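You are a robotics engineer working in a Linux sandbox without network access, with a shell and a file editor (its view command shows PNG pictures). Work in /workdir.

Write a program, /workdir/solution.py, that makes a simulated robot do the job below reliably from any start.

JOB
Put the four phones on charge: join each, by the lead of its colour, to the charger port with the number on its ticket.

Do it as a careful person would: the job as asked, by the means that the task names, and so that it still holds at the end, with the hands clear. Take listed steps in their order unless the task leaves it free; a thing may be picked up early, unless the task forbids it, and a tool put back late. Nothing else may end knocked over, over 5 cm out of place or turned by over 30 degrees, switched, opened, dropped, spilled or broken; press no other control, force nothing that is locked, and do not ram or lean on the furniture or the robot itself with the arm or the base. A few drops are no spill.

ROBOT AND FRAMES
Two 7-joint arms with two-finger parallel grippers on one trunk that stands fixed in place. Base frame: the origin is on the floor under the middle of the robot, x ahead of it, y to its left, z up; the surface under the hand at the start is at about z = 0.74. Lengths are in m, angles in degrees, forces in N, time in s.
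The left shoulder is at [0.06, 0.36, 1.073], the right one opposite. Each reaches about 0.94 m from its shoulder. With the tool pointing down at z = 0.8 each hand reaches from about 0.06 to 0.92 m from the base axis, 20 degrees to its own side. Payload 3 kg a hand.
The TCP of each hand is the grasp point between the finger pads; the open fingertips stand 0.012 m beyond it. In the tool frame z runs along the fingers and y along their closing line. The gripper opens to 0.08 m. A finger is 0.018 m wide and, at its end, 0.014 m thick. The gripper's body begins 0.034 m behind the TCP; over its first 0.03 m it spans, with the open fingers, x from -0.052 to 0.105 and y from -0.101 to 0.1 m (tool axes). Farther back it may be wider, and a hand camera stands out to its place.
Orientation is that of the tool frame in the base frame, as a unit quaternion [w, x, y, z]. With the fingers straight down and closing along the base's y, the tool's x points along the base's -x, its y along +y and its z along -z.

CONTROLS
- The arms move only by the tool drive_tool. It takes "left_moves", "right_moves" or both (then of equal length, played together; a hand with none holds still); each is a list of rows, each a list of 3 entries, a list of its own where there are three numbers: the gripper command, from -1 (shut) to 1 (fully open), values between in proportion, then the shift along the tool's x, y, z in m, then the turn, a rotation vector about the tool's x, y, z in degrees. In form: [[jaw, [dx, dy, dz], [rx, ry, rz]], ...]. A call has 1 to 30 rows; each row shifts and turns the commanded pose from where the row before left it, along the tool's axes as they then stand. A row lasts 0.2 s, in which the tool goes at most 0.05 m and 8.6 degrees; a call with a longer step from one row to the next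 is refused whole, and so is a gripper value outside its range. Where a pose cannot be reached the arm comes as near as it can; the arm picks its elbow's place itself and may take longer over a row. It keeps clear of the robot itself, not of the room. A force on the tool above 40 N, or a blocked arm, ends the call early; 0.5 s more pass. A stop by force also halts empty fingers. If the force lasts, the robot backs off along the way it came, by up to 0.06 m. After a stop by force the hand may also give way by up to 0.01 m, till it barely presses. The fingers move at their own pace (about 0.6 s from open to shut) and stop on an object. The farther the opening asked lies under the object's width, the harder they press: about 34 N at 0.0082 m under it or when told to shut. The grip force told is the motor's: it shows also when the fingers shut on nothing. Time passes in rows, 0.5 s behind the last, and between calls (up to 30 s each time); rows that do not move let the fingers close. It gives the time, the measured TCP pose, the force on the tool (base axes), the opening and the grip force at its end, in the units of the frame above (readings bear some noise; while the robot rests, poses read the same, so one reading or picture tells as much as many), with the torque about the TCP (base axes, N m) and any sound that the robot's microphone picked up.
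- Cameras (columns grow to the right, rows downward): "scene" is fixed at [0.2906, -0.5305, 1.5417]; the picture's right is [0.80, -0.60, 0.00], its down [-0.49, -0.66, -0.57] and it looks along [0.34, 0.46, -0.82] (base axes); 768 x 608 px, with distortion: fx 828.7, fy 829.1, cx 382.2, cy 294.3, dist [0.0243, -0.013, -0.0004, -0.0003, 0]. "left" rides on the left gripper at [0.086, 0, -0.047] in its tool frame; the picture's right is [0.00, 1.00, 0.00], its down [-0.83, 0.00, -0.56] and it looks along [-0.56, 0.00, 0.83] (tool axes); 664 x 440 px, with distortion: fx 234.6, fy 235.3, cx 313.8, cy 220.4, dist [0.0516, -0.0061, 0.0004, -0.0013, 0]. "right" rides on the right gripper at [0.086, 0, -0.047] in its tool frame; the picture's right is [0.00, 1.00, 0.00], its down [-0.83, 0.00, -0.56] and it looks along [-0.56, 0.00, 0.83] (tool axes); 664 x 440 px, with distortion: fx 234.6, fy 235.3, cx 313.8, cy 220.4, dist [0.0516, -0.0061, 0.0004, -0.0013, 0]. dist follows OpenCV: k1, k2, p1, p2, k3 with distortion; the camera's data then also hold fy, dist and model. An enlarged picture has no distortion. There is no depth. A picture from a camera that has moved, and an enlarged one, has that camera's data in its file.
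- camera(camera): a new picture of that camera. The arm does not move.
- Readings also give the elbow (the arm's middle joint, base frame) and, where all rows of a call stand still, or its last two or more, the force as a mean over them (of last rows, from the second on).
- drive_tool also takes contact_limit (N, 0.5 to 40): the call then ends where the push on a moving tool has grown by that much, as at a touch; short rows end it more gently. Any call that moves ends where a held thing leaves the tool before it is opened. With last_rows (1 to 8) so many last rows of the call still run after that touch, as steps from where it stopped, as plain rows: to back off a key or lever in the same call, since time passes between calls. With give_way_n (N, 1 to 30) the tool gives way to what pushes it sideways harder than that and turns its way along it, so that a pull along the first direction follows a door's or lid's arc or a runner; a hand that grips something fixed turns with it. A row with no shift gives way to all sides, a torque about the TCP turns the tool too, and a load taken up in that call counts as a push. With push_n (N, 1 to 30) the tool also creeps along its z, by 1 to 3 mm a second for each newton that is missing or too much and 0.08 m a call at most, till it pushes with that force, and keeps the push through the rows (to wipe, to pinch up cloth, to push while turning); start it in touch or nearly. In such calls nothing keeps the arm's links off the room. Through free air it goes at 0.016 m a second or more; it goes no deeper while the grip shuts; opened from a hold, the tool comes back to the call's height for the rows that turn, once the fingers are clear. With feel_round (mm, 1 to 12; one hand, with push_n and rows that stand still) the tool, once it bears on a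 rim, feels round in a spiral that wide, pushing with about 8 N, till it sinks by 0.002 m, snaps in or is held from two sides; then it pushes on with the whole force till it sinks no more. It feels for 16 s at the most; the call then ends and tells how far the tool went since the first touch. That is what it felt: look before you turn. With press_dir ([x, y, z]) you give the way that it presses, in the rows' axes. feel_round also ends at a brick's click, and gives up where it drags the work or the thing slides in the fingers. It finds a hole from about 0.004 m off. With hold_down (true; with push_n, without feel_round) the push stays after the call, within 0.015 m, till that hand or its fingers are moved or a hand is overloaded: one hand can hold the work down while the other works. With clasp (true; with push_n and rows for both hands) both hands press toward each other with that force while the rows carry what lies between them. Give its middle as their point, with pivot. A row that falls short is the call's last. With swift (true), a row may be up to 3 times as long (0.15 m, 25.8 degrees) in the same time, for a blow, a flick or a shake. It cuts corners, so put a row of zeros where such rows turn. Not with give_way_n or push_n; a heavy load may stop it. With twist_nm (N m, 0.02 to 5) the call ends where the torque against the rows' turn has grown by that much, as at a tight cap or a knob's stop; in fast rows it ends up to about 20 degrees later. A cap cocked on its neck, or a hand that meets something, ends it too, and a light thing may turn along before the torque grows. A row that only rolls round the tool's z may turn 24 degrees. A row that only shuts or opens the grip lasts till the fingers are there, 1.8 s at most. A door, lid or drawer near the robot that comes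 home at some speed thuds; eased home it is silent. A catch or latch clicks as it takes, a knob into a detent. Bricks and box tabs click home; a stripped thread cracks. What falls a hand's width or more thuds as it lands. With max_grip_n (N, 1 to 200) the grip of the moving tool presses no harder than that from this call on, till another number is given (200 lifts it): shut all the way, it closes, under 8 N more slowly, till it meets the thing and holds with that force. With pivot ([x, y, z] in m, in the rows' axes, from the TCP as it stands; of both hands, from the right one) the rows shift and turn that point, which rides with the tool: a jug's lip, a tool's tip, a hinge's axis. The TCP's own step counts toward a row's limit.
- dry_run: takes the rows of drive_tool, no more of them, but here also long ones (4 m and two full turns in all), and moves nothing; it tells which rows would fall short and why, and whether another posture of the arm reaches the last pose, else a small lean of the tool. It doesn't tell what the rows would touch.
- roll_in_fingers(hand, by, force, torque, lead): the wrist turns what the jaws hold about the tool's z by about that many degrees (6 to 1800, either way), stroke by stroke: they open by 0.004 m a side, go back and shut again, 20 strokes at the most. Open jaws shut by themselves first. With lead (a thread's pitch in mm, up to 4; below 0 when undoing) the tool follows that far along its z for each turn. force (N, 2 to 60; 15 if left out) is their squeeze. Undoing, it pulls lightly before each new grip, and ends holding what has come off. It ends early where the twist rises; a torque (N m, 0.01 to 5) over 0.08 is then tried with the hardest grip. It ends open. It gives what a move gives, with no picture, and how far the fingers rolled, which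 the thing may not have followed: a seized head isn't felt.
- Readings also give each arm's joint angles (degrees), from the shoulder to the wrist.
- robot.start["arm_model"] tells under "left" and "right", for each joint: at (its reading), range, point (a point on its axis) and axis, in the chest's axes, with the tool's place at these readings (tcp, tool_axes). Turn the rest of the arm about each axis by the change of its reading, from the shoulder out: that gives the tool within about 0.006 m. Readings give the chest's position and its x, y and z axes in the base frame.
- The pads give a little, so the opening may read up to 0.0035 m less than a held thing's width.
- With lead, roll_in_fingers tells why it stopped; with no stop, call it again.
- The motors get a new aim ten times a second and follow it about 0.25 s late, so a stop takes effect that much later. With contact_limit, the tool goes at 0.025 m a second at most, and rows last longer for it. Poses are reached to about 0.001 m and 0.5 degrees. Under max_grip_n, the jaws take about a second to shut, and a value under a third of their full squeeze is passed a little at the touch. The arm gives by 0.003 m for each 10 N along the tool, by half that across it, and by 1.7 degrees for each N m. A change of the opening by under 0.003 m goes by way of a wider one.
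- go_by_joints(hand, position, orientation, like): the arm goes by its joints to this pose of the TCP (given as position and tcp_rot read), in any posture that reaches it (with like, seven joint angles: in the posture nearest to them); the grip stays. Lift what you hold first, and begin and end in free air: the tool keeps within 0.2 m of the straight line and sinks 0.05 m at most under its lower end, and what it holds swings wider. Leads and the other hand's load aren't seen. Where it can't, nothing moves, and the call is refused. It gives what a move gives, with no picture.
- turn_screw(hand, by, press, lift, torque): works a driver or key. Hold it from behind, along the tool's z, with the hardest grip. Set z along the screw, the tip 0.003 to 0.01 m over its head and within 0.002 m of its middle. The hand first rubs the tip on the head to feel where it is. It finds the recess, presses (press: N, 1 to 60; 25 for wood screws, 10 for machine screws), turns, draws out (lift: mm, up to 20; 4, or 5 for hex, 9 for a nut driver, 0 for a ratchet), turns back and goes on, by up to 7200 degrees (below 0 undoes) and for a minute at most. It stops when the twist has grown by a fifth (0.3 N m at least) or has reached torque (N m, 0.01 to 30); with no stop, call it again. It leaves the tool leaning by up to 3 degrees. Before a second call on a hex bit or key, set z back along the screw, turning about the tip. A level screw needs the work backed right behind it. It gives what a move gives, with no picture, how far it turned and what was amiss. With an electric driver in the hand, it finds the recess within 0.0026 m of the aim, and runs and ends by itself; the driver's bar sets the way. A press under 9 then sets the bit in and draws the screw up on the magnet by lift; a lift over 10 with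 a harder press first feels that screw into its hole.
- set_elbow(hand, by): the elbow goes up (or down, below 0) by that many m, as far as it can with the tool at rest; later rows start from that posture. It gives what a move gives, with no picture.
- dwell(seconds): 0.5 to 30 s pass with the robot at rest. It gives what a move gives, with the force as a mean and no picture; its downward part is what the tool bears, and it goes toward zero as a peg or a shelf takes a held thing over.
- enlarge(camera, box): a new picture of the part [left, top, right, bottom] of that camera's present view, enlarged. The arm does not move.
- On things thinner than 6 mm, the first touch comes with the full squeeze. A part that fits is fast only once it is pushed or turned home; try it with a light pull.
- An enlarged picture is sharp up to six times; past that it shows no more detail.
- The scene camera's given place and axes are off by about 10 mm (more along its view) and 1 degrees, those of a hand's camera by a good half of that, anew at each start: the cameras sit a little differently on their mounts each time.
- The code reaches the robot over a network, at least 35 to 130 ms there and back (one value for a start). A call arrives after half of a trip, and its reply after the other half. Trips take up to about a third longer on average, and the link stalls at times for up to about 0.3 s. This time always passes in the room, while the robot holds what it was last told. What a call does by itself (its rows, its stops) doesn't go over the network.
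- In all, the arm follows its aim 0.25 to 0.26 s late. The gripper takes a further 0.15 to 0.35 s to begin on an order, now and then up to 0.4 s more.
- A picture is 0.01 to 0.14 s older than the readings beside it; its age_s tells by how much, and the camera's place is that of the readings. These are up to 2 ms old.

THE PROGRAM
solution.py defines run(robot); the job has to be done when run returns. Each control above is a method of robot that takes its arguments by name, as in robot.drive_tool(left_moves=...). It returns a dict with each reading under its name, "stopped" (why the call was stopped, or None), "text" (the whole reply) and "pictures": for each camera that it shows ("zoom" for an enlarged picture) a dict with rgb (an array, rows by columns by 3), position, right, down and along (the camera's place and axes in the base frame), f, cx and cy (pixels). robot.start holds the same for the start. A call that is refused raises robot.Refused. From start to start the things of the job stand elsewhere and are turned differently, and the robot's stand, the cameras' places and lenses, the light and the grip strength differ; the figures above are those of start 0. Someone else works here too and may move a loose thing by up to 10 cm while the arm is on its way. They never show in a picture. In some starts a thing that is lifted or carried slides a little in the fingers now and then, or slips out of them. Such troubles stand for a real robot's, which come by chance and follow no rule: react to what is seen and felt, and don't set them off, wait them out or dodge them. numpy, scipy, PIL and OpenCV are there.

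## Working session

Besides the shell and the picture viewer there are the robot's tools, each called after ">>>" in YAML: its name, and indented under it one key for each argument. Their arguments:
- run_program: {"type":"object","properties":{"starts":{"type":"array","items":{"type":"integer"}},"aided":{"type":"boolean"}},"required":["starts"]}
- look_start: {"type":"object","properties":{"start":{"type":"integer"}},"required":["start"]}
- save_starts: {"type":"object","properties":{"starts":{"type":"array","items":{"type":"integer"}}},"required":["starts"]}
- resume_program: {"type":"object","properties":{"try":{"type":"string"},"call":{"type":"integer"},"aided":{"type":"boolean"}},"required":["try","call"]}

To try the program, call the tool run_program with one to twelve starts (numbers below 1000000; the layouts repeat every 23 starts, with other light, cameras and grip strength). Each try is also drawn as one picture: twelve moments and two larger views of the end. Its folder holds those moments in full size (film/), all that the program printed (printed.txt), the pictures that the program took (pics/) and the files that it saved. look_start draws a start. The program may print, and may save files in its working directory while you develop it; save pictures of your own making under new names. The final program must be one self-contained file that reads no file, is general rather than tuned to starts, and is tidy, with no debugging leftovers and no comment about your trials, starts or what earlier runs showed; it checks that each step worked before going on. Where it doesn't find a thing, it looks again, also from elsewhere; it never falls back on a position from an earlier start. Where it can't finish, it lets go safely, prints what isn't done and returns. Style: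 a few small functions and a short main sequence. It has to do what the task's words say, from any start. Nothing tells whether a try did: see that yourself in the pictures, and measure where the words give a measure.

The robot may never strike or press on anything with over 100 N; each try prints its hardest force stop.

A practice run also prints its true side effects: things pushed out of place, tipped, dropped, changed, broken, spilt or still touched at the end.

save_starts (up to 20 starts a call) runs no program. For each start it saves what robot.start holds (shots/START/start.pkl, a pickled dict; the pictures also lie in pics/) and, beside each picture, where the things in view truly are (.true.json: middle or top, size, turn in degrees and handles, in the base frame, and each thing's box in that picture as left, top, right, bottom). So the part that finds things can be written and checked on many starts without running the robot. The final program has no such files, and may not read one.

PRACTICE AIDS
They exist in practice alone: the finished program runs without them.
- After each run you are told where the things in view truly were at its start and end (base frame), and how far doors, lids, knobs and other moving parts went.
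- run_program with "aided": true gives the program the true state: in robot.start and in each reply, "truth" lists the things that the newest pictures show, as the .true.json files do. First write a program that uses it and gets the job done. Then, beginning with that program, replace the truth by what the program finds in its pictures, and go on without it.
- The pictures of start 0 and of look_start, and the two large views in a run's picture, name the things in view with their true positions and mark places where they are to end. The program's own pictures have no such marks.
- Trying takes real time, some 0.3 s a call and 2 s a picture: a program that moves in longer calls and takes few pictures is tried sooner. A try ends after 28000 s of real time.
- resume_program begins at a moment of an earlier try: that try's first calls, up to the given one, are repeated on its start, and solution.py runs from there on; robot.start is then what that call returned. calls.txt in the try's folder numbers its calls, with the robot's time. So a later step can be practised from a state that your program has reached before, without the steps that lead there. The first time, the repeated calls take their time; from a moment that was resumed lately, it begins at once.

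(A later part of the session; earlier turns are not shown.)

```bash
cd /workdir && cat src/a_head.py src/b_view.py
```

```text
"""Join each phone, by the lead of its colour, to the charger port named on its ticket.

Lengths are in metres, angles in degrees and forces in newtons, in the robot's base frame.
"""
from dataclasses import dataclass, field, replace
from functools import cached_property
from itertools import combinations, product

import cv2
import numpy as np
from scipy.optimize import least_squares, linear_sum_assignment
from scipy.spatial.transform import Rotation

HUES = {"red": 4, "green": 133, "blue": 222, "yellow": 48}
SATURATION = {"red": 0.75, "yellow": 0.85, "green": 0.6, "blue": 0.72}
TABLE_Z = 0.74
PORT_HEIGHT, PHONE_HEIGHT, CHARGER_HEIGHT = 0.046, 0.0525, 0.085
PORT_SPACING = 0.036
BODY = {"wide": (0.026, 0.016, 0.008), "narrow": (0.024, 0.012, 0.008)}  # length, width, thickness
TONGUE = {"wide": 0.009, "narrow": 0.007}
SLEEVE = 0.009  # length of the sleeve behind a plug's body
HANG = 0.42  # how far a lead that is held by one plug hangs down
SPAN = 0.30  # how far apart a lead's plugs may be with the lead still slack
STRIDE = 0.004  # between the places of a traced lead
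CARRY_HEIGHT = 0.105  # of the grasp point over the table: the fingertips then clear the charger
PITCH = 10  # forward lean of the fingers: it adds reach and keeps the hand clear of the charger
UP = np.array([0.0, 0.0, 1.0])


class Trouble(Exception):
    """A step did not work; the text says how."""


class NoGrasp(Trouble):
    """There is no way to get the fingers round a plug or its lead."""


def heading(yaw):
    angle = np.radians(yaw)
    return np.stack([np.cos(angle), np.sin(angle), 0 * angle], -1)


def yaw_of(direction):
    return np.degrees(np.arctan2(direction[1], direction[0]))


def turned(points, yaw):
    return points @ np.array([heading(yaw), heading(yaw + 90), UP])


def wrapped(angle):
    return (angle + 180) % 360 - 180


def distance(a, b):
    return np.linalg.norm(np.subtract(a, b), axis=-1)


def other_kind(kind):
    return "wide" if kind == "narrow" else "narrow"


def box_points(xs, ys, zs, step=0.01):
    ranges = [np.linspace(low, high, int(np.ceil((high - low) / step)) + 1) for low, high in (xs, ys, zs)]
    return np.stack(np.meshgrid(*ranges), -1).reshape(-1, 3)


def tool_axes(yaw, pitch, roll=0.0):
    """Fingers down, swung forward by pitch and sideways by roll, the whole turned by yaw."""
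    return Rotation.from_euler("ZXY", [yaw, roll, 180 - pitch], degrees=True).as_matrix()


def grid(origin, step_down, step_right, shape):
    """Points of a plane, laid out like the pixels of a picture."""
    rows, columns = np.mgrid[:shape[0], :shape[1]]
    return origin + rows[..., None] * np.asarray(step_down) + columns[..., None] * np.asarray(step_right)


def best_match(image, template):
    """Score and sub-pixel (row, column) of the template's middle where it fits best."""
    score = cv2.matchTemplate(image, template, cv2.TM_CCOEFF_NORMED)
    r, c = np.unravel_index(score.argmax(), score.shape)
    if not (0 < r < score.shape[0] - 1 and 0 < c < score.shape[1] - 1):
        return 0.0, None
    before, after = score[[r - 1, r], [c, c - 1]], score[[r + 1, r], [c, c + 1]]
    shift = (after - before) / (2 * (2 * score[r, c] - before - after) + 1e-9)
    return float(score[r, c]), np.array([r, c]) + shift + (np.array(template.shape) - 1) / 2


# ---------------------------------------------------------------- cameras and arms

class View:
    """A picture from a hand's camera, with the geometry to map places onto it."""

    def __init__(self, picture, hand, enlarged=False):
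        self.hand, self.tool_place, self.tool_axes = hand, hand.position, hand.axes
        self.rgb = picture["rgb"].astype(np.float32)
        self.focal = np.array([picture["f"], picture.get("fy", picture["f"])])
        self.centre = np.array([picture["cx"], picture["cy"]])
        self.dist = np.asarray(picture.get("dist", np.zeros(5)), float)
        self.given_place = np.asarray(picture["position"], float)
        self.given_axes = Rotation.from_matrix(np.transpose([picture[k] for k in ("right", "down", "along")]))
        self.clear = np.ones(self.rgb.shape[:2], np.float32)
        if not enlarged:
            self.clear[int(self.centre[1] + 0.28 * self.focal[1]):] = 0  # the fingers show there

    def pose(self, mount=None):
        """True place and axes of the camera; mount is its shift and turn from the given ones."""
        mount = self.hand.mount if mount is None else mount
        axes = self.given_axes * Rotation.from_rotvec(mount[3:6])
        return self.given_place + self.given_axes.apply(mount[:3]), axes.as_matrix()

    def from_tool(self, points):
        return self.tool_place + points @ self.tool_axes.T

    def bearings(self, points, mount=None):
        place, axes = self.pose(mount)
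        local = (points - place) @ axes
        return local / np.maximum(local[..., 2:], 1e-3)

    def pixels(self, points):
        x, y, _ = np.moveaxis(self.bearings(points), -1, 0)
        k1, k2, p1, p2, k3 = self.dist
        r2 = np.minimum(x * x + y * y, 4.0)
        gain = 1 + r2 * (k1 + r2 * (k2 + r2 * k3))
        bent = [x * gain + 2 * p1 * x * y + p2 * (r2 + 2 * x * x), y * gain + p1 * (r2 + 2 * y * y) + 2 * p2 * x * y]
        return np.stack(bent, -1) * self.focal + self.centre

    def sample(self, points, *images):
        """The images' values at a grid of places."""
        where = self.pixels(points).astype(np.float32)
        return [cv2.remap(image, where, None, cv2.INTER_LINEAR) for image in images]

    def on_level(self, bearings, z, mount=None):
        place, axes = self.pose(mount)
        rays = bearings @ axes.T
        return place + rays * (z - place[2]) / rays[..., 2:]

    @cached_property
    def colours(self):
        """For each lead colour, how strongly (0 to 1) each pixel shows it."""
        hue, saturation, value = cv2.split(cv2.cvtColor(self.rgb / self.hand.grey, cv2.COLOR_RGB2HSV))
        vivid = saturation * value / (value + 0.02)
        near = {name: abs(wrapped(hue - own)) for name, own in HUES.items()}
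        reach = {"red": 16, "yellow": 16, "green": 45, "blue": 45}
        return {name: np.clip(vivid / SATURATION[name] / 0.6 - 0.45, 0, 1) * np.clip((reach[name] - near[name]) / 5, 0, 1)
                for name in HUES}


class Hand:
    """One arm with its gripper and camera."""

    def __init__(self, robot, name):
        self.robot, self.name = robot, name
        self.side = 1 if name == "left" else -1
        self.shoulder = np.array([0.06, 0.36 * self.side, 1.073])
        self.mount, self.grey, self.table = np.zeros(6), np.ones(3, np.float32), TABLE_Z
        self.ports = {}  # the ports' places as this hand's camera measured them
        self.grip_box = None  # the part of the camera's picture that shows what the fingers hold
        self.angles, self.jaw = np.array([0.0, 0.0, 0.0]), 1.0
        self.tried = []  # where it has tried to grasp
        self.heard_pop = False  # the sound of a plug leaving its port
        self.read(robot.start)
        self.first_joints = self.joints

    def read(self, reply):
        self.position = np.array(reply[self.name + "_position"], float)
        self.axes = Rotation.from_quat(np.roll(reply[self.name + "_tcp_rot"], -1)).as_matrix()
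        self.force = np.array(reply[self.name + "_force"], float)
        self.opening, self.joints = reply[self.name + "_grip_width"], list(reply[self.name + "_joint angles"])
        self.heard_pop |= "pop" in reply["text"].partition("heard")[2]
        return reply

    def spare_reach(self, position, angles):
        """How far the arm is from being stretched out at that pose."""
        fingers = tool_axes(*angles)[:, 2]
        span = position - 0.207 * fingers - self.shoulder
        along = span @ fingers
        return 0.719 - np.hypot(along, np.linalg.norm(np.cross(span, fingers), axis=-1) - 0.088)

    def within_reach(self, position, angles):
        """The position, drawn toward the shoulder as far as the arm needs."""
        position = np.array(position, float)
        inward = (self.shoulder - position) * [1, 1, 0]
        while self.spare_reach(position, angles) < 0.02:
            position += 0.005 * inward / np.linalg.norm(inward)
        return position

    def drive(self, rows, **options):
        for first in range(0, len(rows), 30):
            reply = self.read(self.robot.drive_tool(**{self.name + "_moves": rows[first:first + 30]}, **options))
            if reply["stopped"]:
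                break
        return reply

    def measured_angles(self, near_yaw):
        yaw, roll, lean = Rotation.from_matrix(self.axes @ tool_axes(0, 0).T).as_euler("ZXY", degrees=True)
        return np.array([near_yaw + wrapped(yaw - near_yaw), -lean, roll])

    def follow(self, waypoints, step=0.04, **options):
        """Go through (position, angles) in straight lines. With options, a stop is the caller's affair."""
        position, angles, rows = self.position, self.measured_angles(self.angles[0]), []
        for goal, goal_angles in waypoints:
            shift, turn = goal - position, goal_angles - angles
            count = int(max(np.linalg.norm(shift) / step, np.abs(turn).sum() / 7)) + 1
            poses = [tool_axes(*(angles + turn * k / count)) for k in range(count + 1)]
            rows += [[self.jaw, (shift @ a / count).tolist(), Rotation.from_matrix(a.T @ b).as_rotvec(degrees=True).tolist()]
                     for a, b in zip(poses, poses[1:])]
            position, angles = goal, np.array(goal_angles, float)
        reply, halfway, self.angles = self.drive(rows, **options), (self.angles[0] + angles[0]) / 2, angles
        if not options and (reply["stopped"] or np.linalg.norm(position - self.position) > 0.02):
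            self.angles = self.measured_angles(halfway)
            raise Trouble(f"the {self.name} arm did not get where it was sent ({reply['stopped']})")
        return reply

    def move(self, position, angles=None, **options):
        """Go in a straight line; angles are yaw, pitch and roll."""
        return self.follow([(position, self.angles if angles is None else angles)], **options)

    def settle(self, position, tolerance=0.0007):
        """Correct the position until the readings agree with it."""
        for _ in range(5):
            miss = position - self.position
            if np.abs(miss).max() < tolerance:
                break
            self.move(self.position + 0.75 * miss)

    def grip(self, opening):
        self.jaw = opening / 0.04 - 1
        self.drive([[self.jaw, [0, 0, 0], [0, 0, 0]]])

    def look(self, box=None):
        self.read(self.robot.dwell(seconds=0.5))
        if box is None:
            return View(self.robot.camera(camera=self.name)["pictures"][self.name], self)
        return View(self.robot.enlarge(camera=self.name, box=box)["pictures"]["zoom"], self, enlarged=True)

    def look_from(self, position, angles):
        self.move(self.within_reach(position, angles), angles)
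        return self.look()

    def rise(self, step=0.04):
        if self.position[2] < self.table + CARRY_HEIGHT - 0.005:
            self.move(np.array([*self.position[:2], self.table + CARRY_HEIGHT]), step=step)

    def park(self):
        """Go out of the other arm's way, and unwind the shoulder if it has wandered."""
        self.rise()
        self.move(np.array([0.45, 0.46 * self.side, 1.0]), (0, 0, 0))
        if abs(self.joints[0] - self.first_joints[0]) > 50:
            note("unwind", self.joints)
            self.read(self.robot.go_by_joints(hand=self.name, position=self.position.tolist(), orientation=[0, 0, 1, 0],
                                              like=self.first_joints))
            note("unwound", self.joints)
```

```bash
cd /workdir && cat src/c_rack.py
```

```text
# ---------------------------------------------------------------- camera calibration

def table_patches(view, points):
    """The table's grain seen from above, and where nothing covers it."""
    balanced = view.rgb / view.hand.grey
    tint = cv2.blur(np.ptp(balanced, axis=2) / (balanced.max(2) + 0.07), (3, 3))
    grain, bare = view.sample(points, np.log(balanced.mean(2) + 0.07), view.clear * (tint < 0.17))
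    grain = cv2.GaussianBlur(grain, (0, 0), 0.8) - cv2.GaussianBlur(grain, (0, 0), 3)
    return grain, cv2.erode((bare > 0.99).astype(np.uint8), np.ones((29, 29)), borderValue=0)


def match_table(views, points, search):
    """Bearings of the same spots of the table in pairs of views."""
    maps, half, matches = [table_patches(view, points) for view in views], 12, []
    edge = half + search
    for (a, (grain_a, bare_a)), (b, (grain_b, bare_b)) in combinations(zip(views, maps), 2):
        pairs = []
        for r, c in product(range(edge, points.shape[0] - edge, 16), range(edge, points.shape[1] - edge, 16)):
            if bare_a[r, c] and bare_b[r, c]:
                score, at = best_match(grain_b[r - edge:r + edge + 1, c - edge:c + edge + 1],
                                       grain_a[r - half:r + half + 1, c - half:c + half + 1])
                if score > 0.72:
                    pairs.append([points[r, c], points[r, c] + np.append(at - edge, 0) * 0.001])
        if pairs:
            pairs = np.array(pairs)
            matches.append((a, a.bearings(pairs[:, 0]), b, b.bearings(pairs[:, 1])))
    return matches


def calibrate(hand, views, front):
    """Find the camera's true mounting and the table's height, such that all views agree."""
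    def misfit(x):
        gaps = [(a.on_level(p, x[6], x) - b.on_level(q, x[6], x))[:, :2].ravel() for a, p, b, q in matches]
        return 1000 * np.concatenate(gaps)

    for search, scale in ((16, 1.0), (5, 0.3), (3, 0.2)):
        points = grid(np.array([front[0] - 0.24, front[1] - 0.27, hand.table]), [0.001, 0, 0], [0, 0.001, 0], (245, 540))
        matches = match_table(views, points, search)
        if len(matches) < len(views):
            raise Trouble(f"the {hand.name} camera shows too little of the table")
        fit = least_squares(misfit, np.append(hand.mount, hand.table), loss="soft_l1", f_scale=scale, x_scale=0.005)
        fit = least_squares(misfit, fit.x, loss="cauchy", f_scale=scale, x_scale=0.005)
        hand.mount, hand.table = fit.x[:6], fit.x[6]
    note("calibrated", hand.name, len(fit.fun), np.median(abs(fit.fun)), hand.mount[:3] * 1000, np.degrees(hand.mount[3:]), hand.table)
    if np.median(abs(fit.fun)) > 0.5:
        raise Trouble(f"the {hand.name} camera's views disagree")


# ---------------------------------------------------------------- phones, charger and tickets

@dataclass
class Rack:
    """The row of phones with the charger among them."""
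    middle: np.ndarray  # middle of the line of the charger's ports
    yaw: float  # direction in which plugs go in
    phones: dict  # colour -> place of the phone's port
    slots: dict = field(default_factory=dict)  # colour -> its charger port, counted from the left
    seated: set = field(default_factory=set)  # (colour, kind) of the plugs that are in
    edge: float = None  # depth of the table's front edge

    @property
    def inward(self):
        return heading(self.yaw)

    @property
    def left(self):
        return heading(self.yaw + 90)

    @property
    def half_width(self):
        return max(abs(self.local(port)[1]) for port in self.phones.values()) + 0.055

    def local(self, points):
        """Depth behind the ports' face and distance to the left of the charger's middle."""
        return (points - self.middle) @ self.inward, (points - self.middle) @ self.left

    def port(self, colour, kind, hand=None):
        """Where a plug belongs, by that hand's own measure if it has one."""
        if kind == "narrow":
            name, place = colour, self.phones[colour]
        else:
            name = self.slots[colour]
            place = self.middle + (1.5 - name) * PORT_SPACING * self.left
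        return hand.ports.get(name, np.array([*place[:2], hand.table + PORT_HEIGHT])) if hand else place

    def box_of(self, colour, kind=None):
        """A phone or a seated plug as a box: depth from, to; left from, to; height from, to."""
        left = self.local(self.port(colour, kind or "narrow"))[1]
        if kind:
            return -0.038, 0, left - 0.009, left + 0.009, PORT_HEIGHT - 0.005, PORT_HEIGHT + 0.005
        return 0, 0.16, left - 0.04, left + 0.04, PORT_HEIGHT - 0.008, PHONE_HEIGHT

    def boxes(self):
        """All that stands on the table."""
        boxes = [(0, 0.11, -0.079, 0.079, 0, CHARGER_HEIGHT)] + [self.box_of(*name) for name in self.seated]
        for colour in self.phones:
            _, _, right, left, _, top = phone = self.box_of(colour)
            strap = (0.085, 0.115, right - 0.01, left + 0.01, 0, top + 0.007)
            boxes += [phone, strap, (0.005, 0.16, right - 0.014, left + 0.014, 0, 0.04)]
        return boxes

    def height(self, points, margin):
        """The height over the table of whatever stands within margin of each point."""
        depth, left = self.local(points)
        return np.max([top * ((depth > d0 - margin) & (depth < d1 + margin) & (left > l0 - margin) & (left < l1 + margin))
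                       for d0, d1, l0, l1, _, top in self.boxes()], axis=0)

    def face(self, middle, half_width, half_height, pixel):
        """An upright picture grid on the ports' face."""
        shape = (2 * round(half_height / pixel) + 1, 2 * round(half_width / pixel) + 1)
        corner = middle + pixel * (shape[0] // 2 * UP + shape[1] // 2 * self.left)
        return grid(corner, -pixel * UP, -pixel * self.left, shape)


def find_phone(views, colour):
    """The place of a phone's port, from its coloured frame round a dark screen with a white ticket."""
    points = grid(np.array([0.6, -0.55, TABLE_Z + PHONE_HEIGHT]), [0.002, 0, 0], [0, 0.002, 0], (200, 550))
    frame, screen, ticket = np.zeros((3, 42, 39), np.float32)
    frame[:3, 4:-4] = frame[4:, :3] = frame[4:, -3:] = 1
    screen[4:-2, 4:7] = screen[4:-2, -7:-4] = screen[33:, 4:-4] = 1
    ticket[8:29, 9:14] = ticket[8:29, -14:-9] = 1
    best, place = 0.3, None
    for view in views:
        light = (view.rgb / view.hand.grey).min(2)
        layers = view.sample(points, view.colours[colour], np.clip(1.6 - 2 * light, 0, 1), np.clip(light, 0, 1))
        score = np.prod([cv2.matchTemplate(layer, part / part.sum(), cv2.TM_CCORR)
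                         for layer, part in zip(layers, (frame, screen, ticket))], axis=0)
        r, c = np.unravel_index(score.argmax(), score.shape)
        if score[r, c] > best:
            best, place = score[r, c], points[r, c + 19] + (PORT_HEIGHT - PHONE_HEIGHT) * UP
    if place is None:
        raise Trouble(f"the {colour} phone is not to be seen")
    return place


def line_yaw(points):
    """The direction square to a row of points."""
    points = np.array(points)
    return -np.degrees(np.arctan(np.polyfit(points[:, 1], points[:, 0], 1)[0]))


def find_rack(views):
    """The phones, and the charger in the widest gap between them."""
    phones = {colour: find_phone(views, colour) for colour in HUES}
    row = np.array(sorted(phones.values(), key=lambda place: place[1]))
    gap = np.diff(row[:, 1]).argmax()
    return Rack(row[gap:gap + 2].mean(0), line_yaw(row), phones)


def sight_port(view, rack, guess, width, height, search):
    """Where a dark opening of that size shows on the face near the guess, or None."""
    pixel, margin = 0.00025, 0.002
    points = rack.face(guess, width / 2 + margin + search, height / 2 + margin + search, pixel)
    bright, clear = view.sample(points, view.rgb.max(2), view.clear)
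    towards = guess - view.pose()[0]
    if clear.min() < 0.99 or towards @ rack.inward < 0.5 * np.linalg.norm(towards):
        return None
    hole = np.zeros((2 * round(height / 2 / pixel) + 1, 2 * round(width / 2 / pixel) + 1), np.float32)
    template = cv2.GaussianBlur(np.pad(hole, round(margin / pixel), constant_values=1), (0, 0), 2.5)
    score, at = best_match(bright, template)
    return points[0, 0] - pixel * (at[0] * UP + at[1] * rack.left) if score > 0.75 else None


def locate_port(views, rack, guess, width, height):
    """A port's place where the lines of sight from several views meet, or None."""
    for search in (0.009, 0.002):
        sights = [(view.pose()[0], sight_port(view, rack, guess, width, height, search)) for view in views]
        sights = [(eye, (spot - eye) / np.linalg.norm(spot - eye)) for eye, spot in sights if spot is not None]
        if len(sights) < 2:
            return None
        eyes, rays = np.moveaxis(sights, 1, 0)
        fit = least_squares(lambda x: np.append(np.cross(x - eyes, rays), 0.02 * (x - guess)), guess,
                            loss="soft_l1", f_scale=0.0003, x_scale=0.001, gtol=None)
        guess = fit.x
    return guess


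def locate_ports(views, rack):
    """All ports that these views show: the phones' by colour, the charger's by place from the left."""
    ports = {colour: locate_port(views, rack, place, 0.009, 0.004) for colour, place in rack.phones.items()}
    for slot in range(4):
        ports[slot] = locate_port(views, rack, rack.middle + (1.5 - slot) * PORT_SPACING * rack.left, 0.0135, 0.0055)
    return {name: place for name, place in ports.items() if place is not None}


def glyph(picture):
    """The digit in the middle of an upright picture, scaled to a standard size, or None."""
    _, ink = cv2.threshold(np.clip(picture, 0, 255).astype(np.uint8), 0, 1, cv2.THRESH_BINARY_INV | cv2.THRESH_OTSU)
    count, labels, stats, _ = cv2.connectedComponentsWithStats(ink)
    inner = [k for k in range(1, count) if stats[k, 0] > 0 and stats[k, 0] + stats[k, 2] < ink.shape[1]]
    if not inner:
        return None
    k = max(inner, key=lambda k: stats[k, 4])
    left, top, width, height = stats[k, :4]
    scale = 48 / height
    shift = [[scale, 0, 20 - scale * (left + width / 2)], [0, scale, 4 - scale * top]]
    digit = cv2.GaussianBlur(cv2.warpAffine((labels == k).astype(np.float32), np.array(shift), (40, 56)), (0, 0), 1.5)
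    return (digit - digit.mean()) / digit.std()


def glyphs(views, points):
    """The digit on a grid of places, from each view that shows all of it."""
    samples = [view.sample(points, view.rgb.mean(2), view.clear) for view in views]
    digits = [glyph(picture) for picture, clear in samples if clear.min() > 0.99]
    return [digit for digit in digits if digit is not None]


def read_tickets(views, rack):
    """For each phone, the charger port whose printed number looks like the one on its ticket."""
    labels = [glyphs(views, rack.face(rack.middle + (1.5 - slot) * PORT_SPACING * rack.left + 0.0215 * UP,
                                      0.014, 0.0155, 0.0004)) for slot in range(4)]
    likeness = np.zeros((4, 4))
    for row, (colour, port) in enumerate(rack.phones.items()):
        corner = port + 0.063 * rack.inward + 0.021 * rack.left + (PHONE_HEIGHT - PORT_HEIGHT) * UP
        ticket = glyphs(views, grid(corner, -0.0005 * rack.inward, -0.0005 * rack.left, (104, 85)))
        if not ticket or not all(labels):
            raise Trouble(f"the {colour} phone's ticket or the charger's numbers can't be seen")
        likeness[row] = [np.median([np.mean(a * b) for a, b in product(ticket, label)]) for label in labels]
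    rows, slots = linear_sum_assignment(-likeness)
    note("tickets", slots, likeness[rows, slots])
    if likeness[rows, slots].min() < 0.75:
        raise Trouble("the tickets can't be read")
    return dict(zip(rack.phones, slots.tolist()))


def table_edge(hand, rack):
    """The depth at which the brightness takes a step all along the rack."""
    depths = np.arange(-0.3, -0.14, 0.002)
    corner = rack.middle + depths[0] * rack.inward - (PORT_HEIGHT * UP + (0.15 - 0.2 * hand.side) * rack.left)
    points = grid(corner, 0.002 * rack.inward, 0.003 * rack.left, (len(depths), 100))
    view = look_down(hand, rack, points[35, 50], 0.25)
    hand.park()
    profile = np.median(np.log(view.sample(points, view.rgb)[0] + 20), axis=1)
    return depths[2 + np.linalg.norm(profile[4:] - profile[:-4], axis=1).argmax()]


def overview(hand, aside):
    """A view of the whole work place; it also tells what grey looks like to this camera."""
    view = hand.look_from([0.6 + aside, (0.17 + aside) * hand.side, 1.0], (0, 15, 0))
    points = grid(np.array([0.58, -0.25, TABLE_Z]), [0.005, 0, 0], [0, 0.005, 0], (30, 100))
    rgb, clear = view.sample(points, view.rgb, view.clear)
    hand.grey = np.median(rgb[clear > 0.99], axis=0)
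    return view


def study_half(hand, rack, aside):
    """Look at this hand's half of the rack from several poses, and calibrate its camera on them."""
    poses = [(-0.08, 0.20, 0.17, -45, 10, 0), (-0.05, 0.20, 0.12, 0, 10, 0), (-0.10, 0.17, 0.15, 0, 0, 20),
             (-0.07, 0.12, 0.13, 0, 22, 0), (-0.10, 0.12, 0.14, 0, -10, 0), (-0.10, 0.06, 0.15, 0, 5, -20),
             (-0.05, 0.04, 0.12, 0, 10, 0), (-0.07, 0.06, 0.16, 45, 10, 0)]
    views = []
    for depth, out, height, yaw, pitch, roll in poses:
        place = rack.middle + (depth + aside / 2) * rack.inward + (out + aside) * hand.side * rack.left
        views.append(hand.look_from([*place[:2], TABLE_Z + height], (rack.yaw + yaw * hand.side, pitch, -roll * hand.side)))
    hand.park()
    calibrate(hand, views, rack.middle + 0.12 * hand.side * rack.left)
    column, row = views[0].pixels(views[0].from_tool(np.array([-0.002, 0, 0.009]))).astype(int).tolist()
    hand.grip_box = [column - 66, row - 44, column + 66, row + 44]
    return views


def study_rack(hands, aside):
    """Find the rack, each hand's ports in it, and which charger port each phone is to have."""
    wide_views = [overview(hand, aside) for hand in hands]
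    for hand in hands:
        hand.park()
    rack = find_rack(wide_views)
    close_views = [study_half(hand, rack, aside) for hand in hands]
    rack = find_rack(wide_views)
    for hand, views in zip(hands, close_views):
        hand.ports = locate_ports(views, rack)
    ports = {name: [hand.ports[name] for hand in hands if name in hand.ports] for name in (*HUES, *range(4))}
    if not all(ports.values()):
        raise Trouble("not all ports are to be seen")
    ports = {name: np.mean(places, axis=0) for name, places in ports.items()}
    rack = Rack(np.mean([ports[slot] for slot in range(4)], axis=0), line_yaw(list(ports.values())),
                {colour: ports[colour] for colour in HUES})
    note("rack", rack.middle, rack.yaw, {n: (hands[0].ports[n] - hands[1].ports[n]) * 1000 for n in ports if all(n in h.ports for h in hands)})
    rack.slots = read_tickets(wide_views + sum(close_views, []), rack)
    rack.edge = table_edge(hands[0], rack)
    note("edge", rack.edge)
    return rack
```

```bash
cd /workdir && cat src/d_plugs.py
```

```text
# ---------------------------------------------------------------- seeing plugs and leads

@dataclass
class Plug:
    colour: str
    kind: str
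    place: np.ndarray  # middle of its body
    yaw: float  # the way its tongue points
    misfit: float = 0.0
    on_edge: bool = False

    @property
    def name(self):
        return self.colour, self.kind


def plug_shape(kind, on_edge=False):
    """Points on a plug's rounded body and on its sleeve; x points to the tongue."""
    ball = np.array([p for p in product((0, 0.5, 1), repeat=3) if max(p) == 1])
    corner = np.array(BODY[kind]) / 2 + 0.0018 * (ball / np.linalg.norm(ball, axis=1, keepdims=True) - 1)
    body = np.vstack([corner * signs for signs in product((-1, 1), repeat=3)])
    ring = np.array([np.roll(heading(angle), 1) for angle in range(0, 360, 20)])
    rear = np.array([-BODY[kind][0] / 2, 0, 0])
    sleeve = np.vstack([rear + 0.0037 * ring, rear - [SLEEVE, 0, 0] + 0.0028 * ring])
    return [body[:, [0, 2, 1]] if on_edge else body, sleeve]


def fill_hull(image, pixels):
    cv2.fillConvexPoly(image, cv2.convexHull(np.round(pixels * 16).astype(np.int32)), 1, shift=4)


class Plan:
    """A view redrawn as from straight above, at the level of the leads, without the phones and seated plugs."""

    def __init__(self, view, rack, middle, half_size, pixel, level=0.004):
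        self.view, self.pixel, self.eye = view, pixel, view.pose()[0]
        shape = tuple(2 * round(half / pixel) + 1 for half in half_size)
        self.origin = np.array([*(middle[:2] - pixel * (np.array(shape) // 2)), view.hand.table + level])
        points = grid(self.origin, [pixel, 0, 0], [0, pixel, 0], shape)
        clear, *layers = view.sample(points, view.clear, *view.colours.values())
        self.seen, self.colours = clear > 0.99, {}
        for colour, layer in zip(HUES, layers):
            hidden = np.zeros(shape, np.uint8)
            for kind in [None] + [kind for kind in BODY if (colour, kind) in rack.seated]:
                corners = np.array(list(product(*np.reshape(rack.box_of(colour, kind), (3, 2)) + [-0.003, 0.003])))
                fill_hull(hidden, self.pixels(turned(corners, rack.yaw) + [*rack.middle[:2], view.hand.table]))
            self.colours[colour] = layer * (clear > 0.99) * (hidden == 0)
            self.seen &= hidden == 0
        self.clutter = np.max(list(self.colours.values()), axis=0)

    def others(self, colour):
        return np.max([layer for name, layer in self.colours.items() if name != colour], axis=0)

    def pixels(self, points):
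        """Column and row at which the points show."""
        rays = points - self.eye
        level = self.eye + rays * (self.origin[2] - self.eye[2]) / np.minimum(rays[..., 2:], -1e-3)
        return (level - self.origin)[..., 1::-1] / self.pixel

    def place(self, row, column):
        return self.origin + self.pixel * np.array([row, column, 0])

    def at(self, layer, points):
        columns, rows = np.moveaxis(np.round(self.pixels(points)).astype(int), -1, 0)
        return layer[np.clip(rows, 0, layer.shape[0] - 1), np.clip(columns, 0, layer.shape[1] - 1)]


def fit_lying(plan, colour, kind, on_edge=False):
    """The pose near the plan's middle at which a plug's outline best fits the colour."""
    own, others = plan.colours[colour], plan.others(colour)
    missing = np.clip(1 - own - 0.75 * others - 0.5 * ~plan.seen, 0, 1).astype(np.float32)
    centre, half = np.array(own.shape) // 2, round(0.028 / plan.pixel)
    middle = plan.place(*centre) + (BODY[kind][1] / 2 - 0.004) * on_edge * UP
    disc = cv2.getStructuringElement(cv2.MORPH_ELLIPSE, (2 * round(0.0035 / plan.pixel) + 1,) * 2)
    parts = plug_shape(kind, on_edge)
    parts.append(np.array(list(product((-0.02, -0.04), (-0.006, 0.006), (0,)))))  # where the lead leaves

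    def attempt(yaw):
        body, sleeve, lead = masks = np.zeros((3, 2 * half + 1, 2 * half + 1), np.float32)
        for mask, part in zip(masks, parts):
            fill_hull(mask, plan.pixels(middle + turned(part, yaw)) - centre[::-1] + half)
        inside = np.maximum(body, sleeve)
        rim = cv2.dilate(inside, disc) * (1 - inside) * (1 - lead)
        cost = cv2.matchTemplate(missing, inside, cv2.TM_CCORR) + cv2.matchTemplate(own, rim, cv2.TM_CCORR)
        r, c = np.unravel_index(cost.argmin(), cost.shape)
        place = [*plan.place(r + half, c + half)[:2], middle[2]]
        return Plug(colour, kind, np.array(place), wrapped(yaw), cost[r, c] / inside.sum(), on_edge)

    rough = min(map(attempt, range(0, 360, 12)), key=lambda plug: plug.misfit)
    return min((attempt(rough.yaw + turn) for turn in np.arange(-7.5, 8, 1.5)), key=lambda plug: plug.misfit)


def thick_spots(plan, colour, count=4):
    """Places where a colour is broader than a lead."""
    size = round(0.009 / plan.pixel)
    thick = cv2.blur(plan.colours[colour], (size, size))
    for _ in range(count):
        r, c = np.unravel_index(cv2.blur(thick, (size, size)).argmax(), thick.shape)
        if thick[r, c] < 0.55:
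            return
        yield plan.place(r, c)
        cv2.circle(thick, (int(c), int(r)), round(0.018 / plan.pixel), 0, -1)


def find_plugs(plans, rack, colour):
    """The loose plugs of a lead, by kind; one that doesn't show is left out."""
    kinds = [kind for kind in BODY if (colour, kind) not in rack.seated]
    fits = []
    for plan in plans:
        for spot in thick_spots(plan, colour):
            nearest = min(np.linalg.norm(spot - other.eye) for other in plans)
            if np.linalg.norm(spot - plan.eye) < nearest + 0.06:
                patch = Plan(plan.view, rack, spot, (0.038, 0.038), 0.001)
                fits.append([fit_lying(patch, colour, kind) for kind in kinds])
    options = [[None] + [fit[k] for fit in fits] for k in range(len(kinds))]

    def cost(choice):
        found = [plug for plug in choice if plug]
        same = len(found) == 2 and np.linalg.norm(found[0].place - found[1].place) < 0.011
        return sum(plug.misfit if plug else 0.47 for plug in choice) + 10 * same

    return {plug.kind: plug for plug in min(product(*options), key=cost) if plug}


def survey(hands, rack, shift):
    """Plans of the table in front of the rack, one from each hand; shift is forward and outward."""
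    plans = []
    for hand in sorted(hands, key=lambda hand: hand.side * rack.local(hand.position)[1]):
        place = rack.middle + (shift[0] - 0.1) * rack.inward + (0.235 + shift[1]) * hand.side * rack.left
        view = hand.look_from([*place[:2], hand.table + 0.2], (rack.yaw, -3, 0))
        plans.append(Plan(view, rack, hand.position + [0.03, 0, 0], (0.2, 0.35), 0.001))
    return plans


def look_down(hand, rack, place, height):
    """A view from the camera at that height over the place."""
    angles = (rack.yaw, -10, 0)
    return hand.look_from([*place[:2], hand.table + height] - tool_axes(*angles) @ [0.086, 0, -0.047], angles)


def look_closely(hand, rack, plug):
    """See a plug from above; gives its exact pose, or None, and a plan of what lies round it."""
    for _ in range(3):
        view = look_down(hand, rack, plug.place - 0.012 * rack.inward, 0.175)
        patch = Plan(view, rack, plug.place, (0.045, 0.045), 0.0005)
        fits = [fit_lying(patch, plug.colour, kind, on_edge) for kind, on_edge in product(BODY, (False, True))
                if (plug.colour, kind) not in rack.seated]
        seen = min(fits, key=lambda fit: fit.misfit + 0.06 * fit.on_edge)
        note("close", seen, [round(float(f.misfit), 2) for f in fits], TRUTHOF(seen))
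        if seen.misfit > 0.45 or np.linalg.norm(seen.place - plug.place) < 0.014:
            break
        plug = seen
    return seen if seen.misfit <= 0.45 else None, Plan(view, rack, plug.place, (0.13, 0.13), 0.0006)


def looks_seated(hand, rack, name):
    """Whether a plug, seen from above, sits square and right home in its port."""
    home = rack.port(*name, hand) - BODY[name[1]][0] / 2 * rack.inward
    view = look_down(hand, rack, home - 0.02 * rack.inward, 0.18)
    seen = fit_lying(Plan(view, replace(rack, seated=set()), home, (0.033, 0.033), 0.0004, home[2] - hand.table), *name)
    depth, left = np.subtract(rack.local(seen.place), rack.local(home))
    note("seated?", name, depth * 1000, left * 1000, seen.yaw - rack.yaw, seen.misfit, TRUTHOF(seen))
    return seen.misfit < 0.35 and abs(seen.yaw - rack.yaw) < 4 and depth > -0.0006 and abs(left) < 0.002


def trace_lead(plan, colour, start, yaw):
    """Places along a lead that leaves start about that way, as far as it shows; it may pass under others."""
    own = cv2.GaussianBlur(plan.colours[colour], (0, 0), 0.001 / plan.pixel)
    worth = np.max([own, 0.42 * plan.others(colour), 0.35 * ~plan.seen], axis=0) - 0.5
    turns = np.arange(-21, 22, 7)
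    yaws, scores = yaw + 2.0 * turns, np.zeros(len(turns))
    paths = np.tile(plan.place(*plan.pixels(start)[::-1]), (len(turns), 1, 1))
    best, best_score = paths[0], 0
    while scores[0] > best_score - 2.5 and paths.shape[1] * STRIDE < 1.5 * SPAN:
        yaws = (yaws[:, None] + turns).ravel()
        ends = np.repeat(paths[:, -1], len(turns), axis=0) + STRIDE * heading(yaws)
        scores = (scores[:, None] - (turns / 35) ** 2).ravel() + plan.at(worth, ends)
        keep = np.argsort(-scores)[:80]
        yaws, scores, paths = yaws[keep], scores[keep], np.hstack([paths[keep // len(turns)], ends[keep, None]])
        if scores[0] > best_score:
            best, best_score = paths[0], scores[0]
    return best


def see_hold(view, plug, hold):
    """How a plug sits in the fingers, from its near and far edges in an enlarged view, or None.

    A hold is the x and z of the body's middle in the tool's frame, and the pitch that sets it level.
    """
    half = 0.37 * BODY[plug.kind][1]
    points = grid(np.array([hold[0] - 0.04, -half, hold[1]]), [0.0001, 0, 0], [0, half / 10, 0], (800, 21))
    own, rgb = view.sample(view.from_tool(points), cv2.GaussianBlur(view.colours[plug.colour], (0, 0), 1.0), view.rgb)
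    cover = (own > 0.15).mean(1)
    runs = np.flatnonzero(np.diff(np.concatenate([[0], cover > 0.9, [0]]))).reshape(-1, 2)
    if not len(runs):
        return None
    first, near = runs[np.diff(runs).argmax()]
    faded = np.flatnonzero(cover[:first + 1] < 0.5).max(initial=0)  # the top may mirror the room before it ends
    profile = np.log(np.median(rgb, axis=1) + 20)
    sharpness = np.linalg.norm(profile[6:] - profile[:-6], axis=1)
    far = 3 + np.argmax(sharpness * np.exp(-((np.arange(len(sharpness)) + 13 - faded) / 50) ** 2))
    eye, body = (view.pose()[0] - view.tool_place) @ view.tool_axes, plug_shape(plug.kind)[0]

    def slopes(places):
        return np.arctan2(places[:, 0] - eye[0], places[:, 2] - eye[2])

    def misfit(x):
        outline = slopes([x[0], 0, x[1]] + body @ tool_axes(0, x[2]))
        gaps = [outline.min(), outline.max()] - slopes(points[[far, near - 1], 10])
        return np.append(gaps / 0.002, (x - hold) / [0.002, 0.005, 10])

    fit = least_squares(misfit, hold, x_scale=[0.001, 0.001, 3])
    SHOW(view, [view.pixels(view.from_tool([fit.x[0], 0, fit.x[1]] + body @ tool_axes(0, fit.x[2])))])
    note("hold", fit.x * [1000, 1000, 1], "from", hold * [1000, 1000, 1], 2 * fit.cost, HELDTRUTH(view.hand, plug))
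    return fit.x if fit.cost < 6 else None
```

```bash
cd /workdir && cat src/e_act.py
```

```text
# ---------------------------------------------------------------- choosing a grasp

@dataclass
class Grasp:
    position: np.ndarray
    angles: tuple
    opening: float  # of the jaws on the way down
    widths: tuple  # the least and the most that they should read when shut
    yaw: float  # the way from the fingers to the plug's tongue
    ahead: float  # how far that way the plug's middle is
    hold: np.ndarray = None  # how the plug will sit in the fingers, if it can go into its port that way
    cost: float = 0.0


HAND_BODY = np.vstack([box_points((-0.021, 0.021), (-0.101, 0.101), (-0.044, -0.034)),
                       box_points((-0.053, -0.03), (-0.02, 0.02), (-0.06, -0.052)),
                       box_points((0.076, 0.108), (-0.014, 0.014), (-0.06, -0.04))])


def hand_is_clear(hand, rack, position, angles, opening, margin=0.003):
    """Whether the arm reaches the pose, with hand and fingers clear of the table and the rack."""
    fingers = [box_points((-0.009, 0.009), (-opening / 2 - out, opening / 2 + out), (z, z))
               for out, z in ((0.014, 0.012), (0.017, -0.01), (0.026, -0.03))]
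    points = position + np.vstack([HAND_BODY, *fingers]) @ tool_axes(*angles).T
    below = rack.height(points, margin)
    return (hand.spare_reach(position, angles) > 0.012
            and np.all(points[:, 2] - hand.table >= np.where(below > 0, below + 0.002, -0.001)))


def wrist_yaw(hand, position, yaw):
    """That direction as the angle to which the wrist can turn, or None."""
    inward = -hand.side * (yaw - yaw_of(position - hand.shoulder))
    turn = (inward + 97) % 360 - 97
    return yaw - hand.side * (turn - inward) if turn < 190 else None


def clutter_at(plan, others, spot, yaw, inner, opening):
    """Square millimetres of leads under the fingers, and of other leads between them."""
    def area(layer, ys):
        points = box_points((-0.01, 0.01), ys, (0, 0), 0.001)
        points = turned(np.vstack([points, points * [1, -1, 1]]), yaw) + [*spot[:2], plan.origin[2]]
        return np.sum(plan.at(layer, points) > 0.5)

    under = inner, opening / 2 + 0.015
    return max(0, area(plan.clutter, under) + area(others, (0, inner)) - 3) + area(~plan.seen, under) / 100


def fingertips_down(hand, spot, angles, opening, gap):
    """The grasp point's place at which the fingertips stand at spot, gap above the table."""
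    axes = tool_axes(*angles)
    lowest = np.abs(axes[2, :2]) @ [0.009, opening / 2 + 0.014]
    return np.array([*spot[:2], hand.table + gap + lowest]) - 0.012 * axes[:, 2]


def seated_pose(hand, rack, name, hold):
    """The hand's position and angles when the plug, held like that, is in its port."""
    angles = (rack.yaw, hold[2], 0)
    middle = rack.port(*name, hand) - BODY[name[1]][0] / 2 * rack.inward
    return middle - tool_axes(*angles) @ [hold[0], 0, hold[1]], angles


def can_insert(hand, rack, name, hold):
    pose = seated_pose(hand, rack, name, hold)
    return -5 < hold[2] < 32 and hand_is_clear(hand, rack, *pose, BODY[name[1]][1], margin=0.0005)


def body_grasps(hand, rack, plug, plan, tolerated):
    """Ways to take a plug by its body, with no more clutter in the fingers' way than is tolerated."""
    width, others = BODY[plug.kind][1], plan.others(plug.colour)
    for turn, back in product((0, 12, -12, 24, -24, 180, 165, 195), (0.003, 0, 0.006, 0.009)):
        spot, skew = plug.place - back * heading(plug.yaw), abs(np.sin(np.radians(turn)))
        yaw, opening = wrist_yaw(hand, spot, plug.yaw + turn), width + 0.007 + 0.03 * skew
        clutter = clutter_at(plan, others, spot, plug.yaw + turn, width / 2 + 0.002 + 0.014 * skew, opening)
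        if yaw is None or int(clutter) > tolerated:
            continue
        for pitch, roll in product((PITCH, 17, 3), (0, 4, -4, 7, -7)):
            angles = (yaw, pitch, roll)
            position = fingertips_down(hand, spot, angles, opening, 0.001)
            if hand_is_clear(hand, rack, position, angles, opening):
                x, _, z = (plug.place - position) @ tool_axes(*angles)
                hold, backward = np.array([x, z, pitch]), abs(turn) > 90
                fit = not backward and can_insert(hand, rack, plug.name, hold)
                cost = (2 * clutter + 30 * skew + 15 * (backward + (not fit)) + abs(pitch - PITCH) / 3 + roll ** 2 / 3
                        + 800 * abs(back - 0.003))
                yield Grasp(position, angles, opening, (0.006, width + 0.0025), yaw - 180 * backward, back,
                            hold if fit else None, cost)


def lead_grasps(hand, rack, colour, plan, path, unseen, tolerated):
    """Ways to take a lead along a path that starts that unseen length behind a plug's middle."""
    others, opening = plan.others(colour), 0.017
    for k in range(4, len(path) - 2):
        spot, along, ahead = path[k], yaw_of(path[k - 2] - path[k + 2]), unseen + k * STRIDE
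        clutter = clutter_at(plan, others, spot, along, 0.0075, opening)
        if int(clutter) > tolerated or rack.local(spot)[0] < rack.edge + 0.008:
            continue
        bend = wrapped(yaw_of(path[max(0, k - 20)] - spot) - along)
        for turn, pitch in product((0, 180), (0, PITCH, 20)):
            angles = (wrist_yaw(hand, spot, along + turn), pitch, 0)
            position = fingertips_down(hand, spot, (along + turn, pitch, 0), opening, 0.0003)
            if angles[0] is not None and hand_is_clear(hand, rack, position, angles, opening):
                cost = 40 + 150 * ahead + turn / 30 + pitch / 2 + 2 * clutter
                yield Grasp(position, angles, opening, (0.001, 0.0056 if ahead > 0.036 else 0.008), angles[0] - turn + bend,
                            ahead, None, cost)


def choose(hand, grasps):
    """The best grasp, or None; one near to an earlier try counts as worse."""
    return min(grasps, key=lambda grasp: grasp.cost + 12 * sum(distance(grasp.position, place) < 0.009 for place in hand.tried),
               default=None)


# ---------------------------------------------------------------- choosing places on the table

def reach_at(hand, rack, places):
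    return hand.spare_reach(places + 0.01 * UP, (rack.yaw, PITCH, 0))


def reach_to_port(hand, rack, name):
    return reach_at(hand, rack, rack.port(*name) - 0.018 * rack.inward)


def is_served(hands, rack, name, spots):
    """For each spot, whether one hand can take a plug from there to its port."""
    return np.any([(reach_at(hand, rack, spots) > 0.04) & (reach_to_port(hand, rack, name) > 0.018) for hand in hands], axis=0)


def table_spots(hand, rack):
    """Places before and beside the rack, and how far each is from it."""
    local = box_points((rack.edge + 0.04, -0.05), (-rack.half_width - 0.15, rack.half_width + 0.15), (0, 0))
    gaps = np.hypot(local[:, 0], np.maximum(abs(local[:, 1]) - rack.half_width, 0))
    return turned(local, rack.yaw) + [*rack.middle[:2], hand.table + 0.004], gaps


def room_at(plans, spots, lifted=None):
    """How far each spot is from the leads, but for the lifted one."""
    bare = [(plan.others(lifted) < 0.5).astype(np.uint8) for plan in plans]
    rooms = [plan.pixel * plan.at(cv2.distanceTransform(mask, cv2.DIST_L2, 3), spots) for plan, mask in zip(plans, bare)]
    return np.choose(np.argmin([distance(spots, plan.eye) for plan in plans], axis=0), rooms)


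def before_port(rack, name):
    return rack.port(*name) - 0.11 * rack.inward


def landing_place(hands, rack, plans, hand, name, earlier):
    """Cost and place for a lifted lead's free plug to land, while the held one goes to its port."""
    other, (spots, gaps) = (name[0], other_kind(name[1])), table_spots(hand, rack)
    chords = (spots - before_port(rack, name)) * [1, 1, 0]
    spans = distance(chords, 0)
    overshot = spots + 0.04 * chords / spans[:, None].clip(min=0.01)
    room = np.min([room_at(plans, spots, name[0]), room_at(plans, overshot, name[0]) + 0.015, gaps - 0.05,
                   rack.local(spots)[0] - rack.edge], axis=0)
    costs = (-room.clip(max=0.08) + 0.02 * distance(spots, rack.port(*other)) + 0.03 * ~is_served(hands, rack, other, spots)
             + (-0.03 - reach_at(hand, rack, spots)).clip(min=0) + 0.3 * (0.17 - spans).clip(min=0)
             + (spans - SPAN + 0.03).clip(min=0) + sum(0.03 * (distance(spots, place) < 0.045) for place in earlier))
    note("layout", name, hand.name, costs.min() * 1000, np.round(np.array(rack.local(spots[costs.argmin()])) * 1000), room[costs.argmin()] * 1000)
    return costs.min(), spots[costs.argmin()]


def free_spot(hands, rack, plans, hand, plug, partner):
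    """A bare place for a held plug, from which it can be taken to its port."""
    spots, gaps = table_spots(hand, rack)
    costs = (-room_at(plans, spots).clip(max=0.04) + 0.4 * (0.115 - gaps).clip(min=0) + 0.03 * distance(spots, plug.place)
             + 0.2 * (rack.edge + 0.09 - rack.local(spots)[0]).clip(min=0) + (reach_at(hand, rack, spots) < 0.04)
             + 0.3 * (distance(spots, partner) - SPAN).clip(min=0) + 0.05 * ~is_served(hands, rack, plug.name, spots))
    note("lay", np.round(np.array(rack.local(spots[costs.argmin()])) * 1000))
    return spots[costs.argmin()]


def free_area(rack, plans, hand, colour):
    """The middle of a place with room for a whole lead, beside the rack if that can be."""
    spots = table_spots(hand, rack)[0]
    depth, left = rack.local(spots)
    costs = (-room_at(plans, spots, colour).clip(max=0.1) - 0.3 * (abs(left) - rack.half_width).clip(0, 0.135)
             + abs(depth - rack.edge - 0.11) + (reach_at(hand, rack, spots) < 0.06) + 0.02 * distance(spots, hand.position))
    note("lay aside", np.round(np.array(rack.local(spots[costs.argmin()])) * 1000))
    return spots[costs.argmin()]


# ---------------------------------------------------------------- handling plugs

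def come_down(hand, position, angles, opening):
    """Lower the fingers to a position, from straight above."""
    hand.jaw = opening / 0.04 - 1
    hand.move(np.array([*position[:2], hand.table + CARRY_HEIGHT]), angles)
    for height, tolerance in ((0.03, 0.002), (0.011, 0.0008)):
        hand.move(position + height * UP, step=0.02)
        hand.settle(position + height * UP, tolerance)
    reply = hand.move(position, step=0.0015, contact_limit=5)
    note("down", (hand.position - position) * 1000, hand.force, bool(reply["stopped"]))
    if (reply["stopped"] or hand.force[2] > 3) and hand.position[2] > position[2] + 0.002:
        raise Trouble("the fingers came down on something")
    if hand.force[2] > 2.5:
        hand.move(hand.position + 0.0003 * hand.force[2] * UP)


def take(hand, grasp):
    """Shut the fingers on a plug or a lead, and make sure of it by their opening."""
    if grasp is None:
        raise NoGrasp("the fingers can't get at the plug or its lead")
    note("grasp", hand.name, round(grasp.cost), np.round(grasp.angles), "ahead", grasp.ahead * 1000, grasp.hold is not None)
    hand.tried.append(grasp.position)
    come_down(hand, grasp.position, grasp.angles, grasp.opening)
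    hand.grip(0)
    note("gripped", hand.opening, hand.force)
    if not grasp.widths[0] < hand.opening < grasp.widths[1]:
        hand.move(hand.position + 0.002 * UP)
        hand.grip(max(grasp.opening, hand.opening + 0.004))
        raise Trouble("the fingers shut on something other than expected")


def let_go(hand):
    hand.grip(min(0.08, hand.opening + 0.007))
    hand.rise(step=0.012)


def carry(hand, waypoints, step=0.02):
    """Move what is held through the waypoints, and make sure that it is still there."""
    held = hand.opening
    hand.follow(waypoints, step=step)
    if hand.opening < max(0.001, held - 0.003):
        raise Trouble("the plug slipped out of the fingers")


def carry_to(hand, rack, position, angles):
    """Take what is held to a place in front of the rack, going round the rack's ends."""
    too_near = rack.local(hand.position)[0] + 0.07
    round_about = too_near > 0.01 and distance(position, hand.position) > 0.1
    carry(hand, [(hand.position - too_near * rack.inward, hand.angles)] * int(round_about) + [(position, angles)])


def hanging_pose(hand, place, height, grasp):
    """The pose from which a held lead hangs down over a place; it leaves the fingers sideways."""
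    yaw = yaw_of(place - hand.shoulder)
    for pitch in (40, 55, 70):
        offset = 0.058 * np.cos(np.radians(pitch)) * heading(yaw + grasp.yaw - grasp.angles[0])
        position, angles = np.array([*(place + offset)[:2], hand.table + height]), np.array([yaw, pitch, 0])
        if hand.spare_reach(position, angles) > 0.02:
            break
    return hand.within_reach(position, angles), angles


def bow(start, end, bulge, length):
    """Places on a curve of that length, bowed out the way of bulge, and the part of it that each has behind it."""
    t = np.linspace(0, 1, 13)[:, None]
    for size in np.arange(0, 1, 0.02):
        places = start + (end - start) * t * t * (3 - 2 * t) + size * t * (1 - t) * bulge
        lengths = np.append(0, np.cumsum(distance(places[1:, :2], places[:-1, :2])))
        if lengths[-1] >= length:
            break
    return places, lengths / lengths[-1]


def lay_out(hand, rack, grasp, landing, end):
    """Lift a lead clear of all others and lay it on top of them, from the landing place to over the end."""
    length, here = max(HANG - grasp.ahead, grasp.ahead), rack.middle - 0.1 * rack.inward + rack.local(hand.position)[1] * rack.left
    first_places = bow(landing, end, -rack.inward, length - CARRY_HEIGHT)[0][[0, 2]]
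    touch = landing + 0.022 * heading(yaw_of(first_places[0] - first_places[1]))
    carry(hand, [hanging_pose(hand, place, length + 0.1, grasp) for place in (here, touch)], step=0.017)
    hand.read(hand.robot.dwell(seconds=3))
    top, angles = hanging_pose(hand, touch, length, grasp)
    places, parts = bow(top, np.array([*end[:2], hand.table + CARRY_HEIGHT]), -rack.inward, length - CARRY_HEIGHT)
    places[:, 2] = top[2] + parts * (CARRY_HEIGHT - length)
    carry(hand, list(zip(places, angles + parts[:, None] * ([rack.yaw, PITCH, 0] - angles))), step=0.015)


def set_down(hand, position):
    hand.move(position + 0.008 * UP, step=0.015)
    hand.move(position, step=0.002, contact_limit=5)
    let_go(hand)


def lay_down(hand, rack, spot, grasp):
    """Lay the held plug at spot, turned toward the rack as far as the wrist allows."""
    for yaw in sorted(rack.yaw + np.arange(-180, 180, 15), key=lambda yaw: abs(yaw - rack.yaw)):
        fingers = spot - min(0.9 * grasp.ahead, 0.07) * heading(yaw)
        angles = (wrist_yaw(hand, fingers, yaw + grasp.angles[0] - grasp.yaw), grasp.angles[1], 0)
        if angles[0] is None:
            continue
        position = fingertips_down(hand, fingers, angles, grasp.opening, 0.002)
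        if hand_is_clear(hand, rack, position, angles, grasp.opening):
            above = position + min(0.02, 0.3 * grasp.ahead) * heading(yaw)
            carry_to(hand, rack, np.array([*above[:2], hand.table + CARRY_HEIGHT]), angles)
            return set_down(hand, position)
    raise Trouble("the hand has no room to lay the plug down")


def measure_hold(hand, rack, plug, hold):
    """How the plug sits in the fingers, seen against the table in front of its port; None if it doesn't show."""
    angles = (rack.yaw, -18, 0)
    for aside in (0, 0.025, -0.025):
        place = before_port(rack, plug.name) + aside * rack.left + 0.035 * UP
        carry_to(hand, rack, hand.within_reach(place, angles), angles)
        seen = see_hold(hand.look(hand.grip_box), plug, hold)
        if seen is not None:
            return seen
    return None


def push_home(hand, rack, plug, hold, aim):
    """Line the plug up with its port, aim to the left and up from there, and push; whether it snapped in."""
    home, angles = seated_pose(hand, rack, plug.name, hold)
    ready = home - (TONGUE[plug.kind] + 0.005) * rack.inward + aim[0] * rack.left + aim[1] * UP
    above = ready + 0.035 * UP - 0.003 * rack.inward
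    carry_to(hand, rack, above, angles)
    hand.settle(above, 0.002)
    hand.move(ready, step=0.015)
    hand.settle(ready, 0.0006)
    before = hand.position - home
    reply = hand.move(hand.position + (TONGUE[plug.kind] + 0.014) * rack.inward, step=0.002, contact_limit=18)
    note("push", plug.name, before * 1000, (hand.position - home) * 1000, "snap" in reply["text"], hand.force)
    if "snap" in reply["text"]:
        return True
    carry(hand, [(ready, angles), (above, angles)], step=0.007)
    return False


def insert(hand, rack, plug, hold):
    """Put the held plug into its port; whether that worked. If not, it is still held."""
    for aim in ((0, 0.0007), (0, 0.002), (0, -0.001), (0.0017, 0.0007), (-0.0017, 0.0007)):
        hold = measure_hold(hand, rack, plug, hold)
        if hold is None or not can_insert(hand, rack, plug.name, hold):
            return False
        if push_home(hand, rack, plug, hold, aim):
            rack.seated.add(plug.name)
            let_go(hand)
            return True
    return False


def take_at_port(hand, rack, name):
    """Shut the fingers on a plug in its port. From here on it no longer counts as seated."""
    rack.seated.discard(name)
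    width, hold = BODY[name[1]][1], np.array([-0.004, 0.01, PITCH])
    grasp = Grasp(*seated_pose(hand, rack, name, hold), 0.025 if name[1] == "wide" else 0.04,
                  (width - 0.003, width + 0.002), rack.yaw, 0.003, hold)
    take(hand, grasp)
    return grasp


def press_again(hand, rack, name):
    """Press a plug that has come loose in its port home again."""
    grasp = take_at_port(hand, rack, name)
    hand.move(grasp.position + 0.012 * rack.inward, step=0.002, contact_limit=18)
    note("pressed", name, hand.opening, (hand.position - grasp.position) * 1000)
    rack.seated.add(name)
    let_go(hand)


def come_free(hand, rack):
    """After a trouble: set down whatever the hand holds, in front of the rack, and lift the hand."""
    if hand.jaw == -1:
        hand.read(hand.robot.dwell(seconds=1))
        if hand.opening > 0.001:
            spot = rack.middle - 0.115 * rack.inward + rack.local(hand.position)[1] * rack.left
            angles = (hand.angles[0], PITCH, 0)
            position = hand.within_reach(fingertips_down(hand, spot, angles, hand.opening, 0.003), angles)
            hand.move(np.array([*position[:2], hand.position[2] + 0.005]), angles, step=0.015)
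            set_down(hand, position)
        else:
            let_go(hand)
    hand.rise()
```

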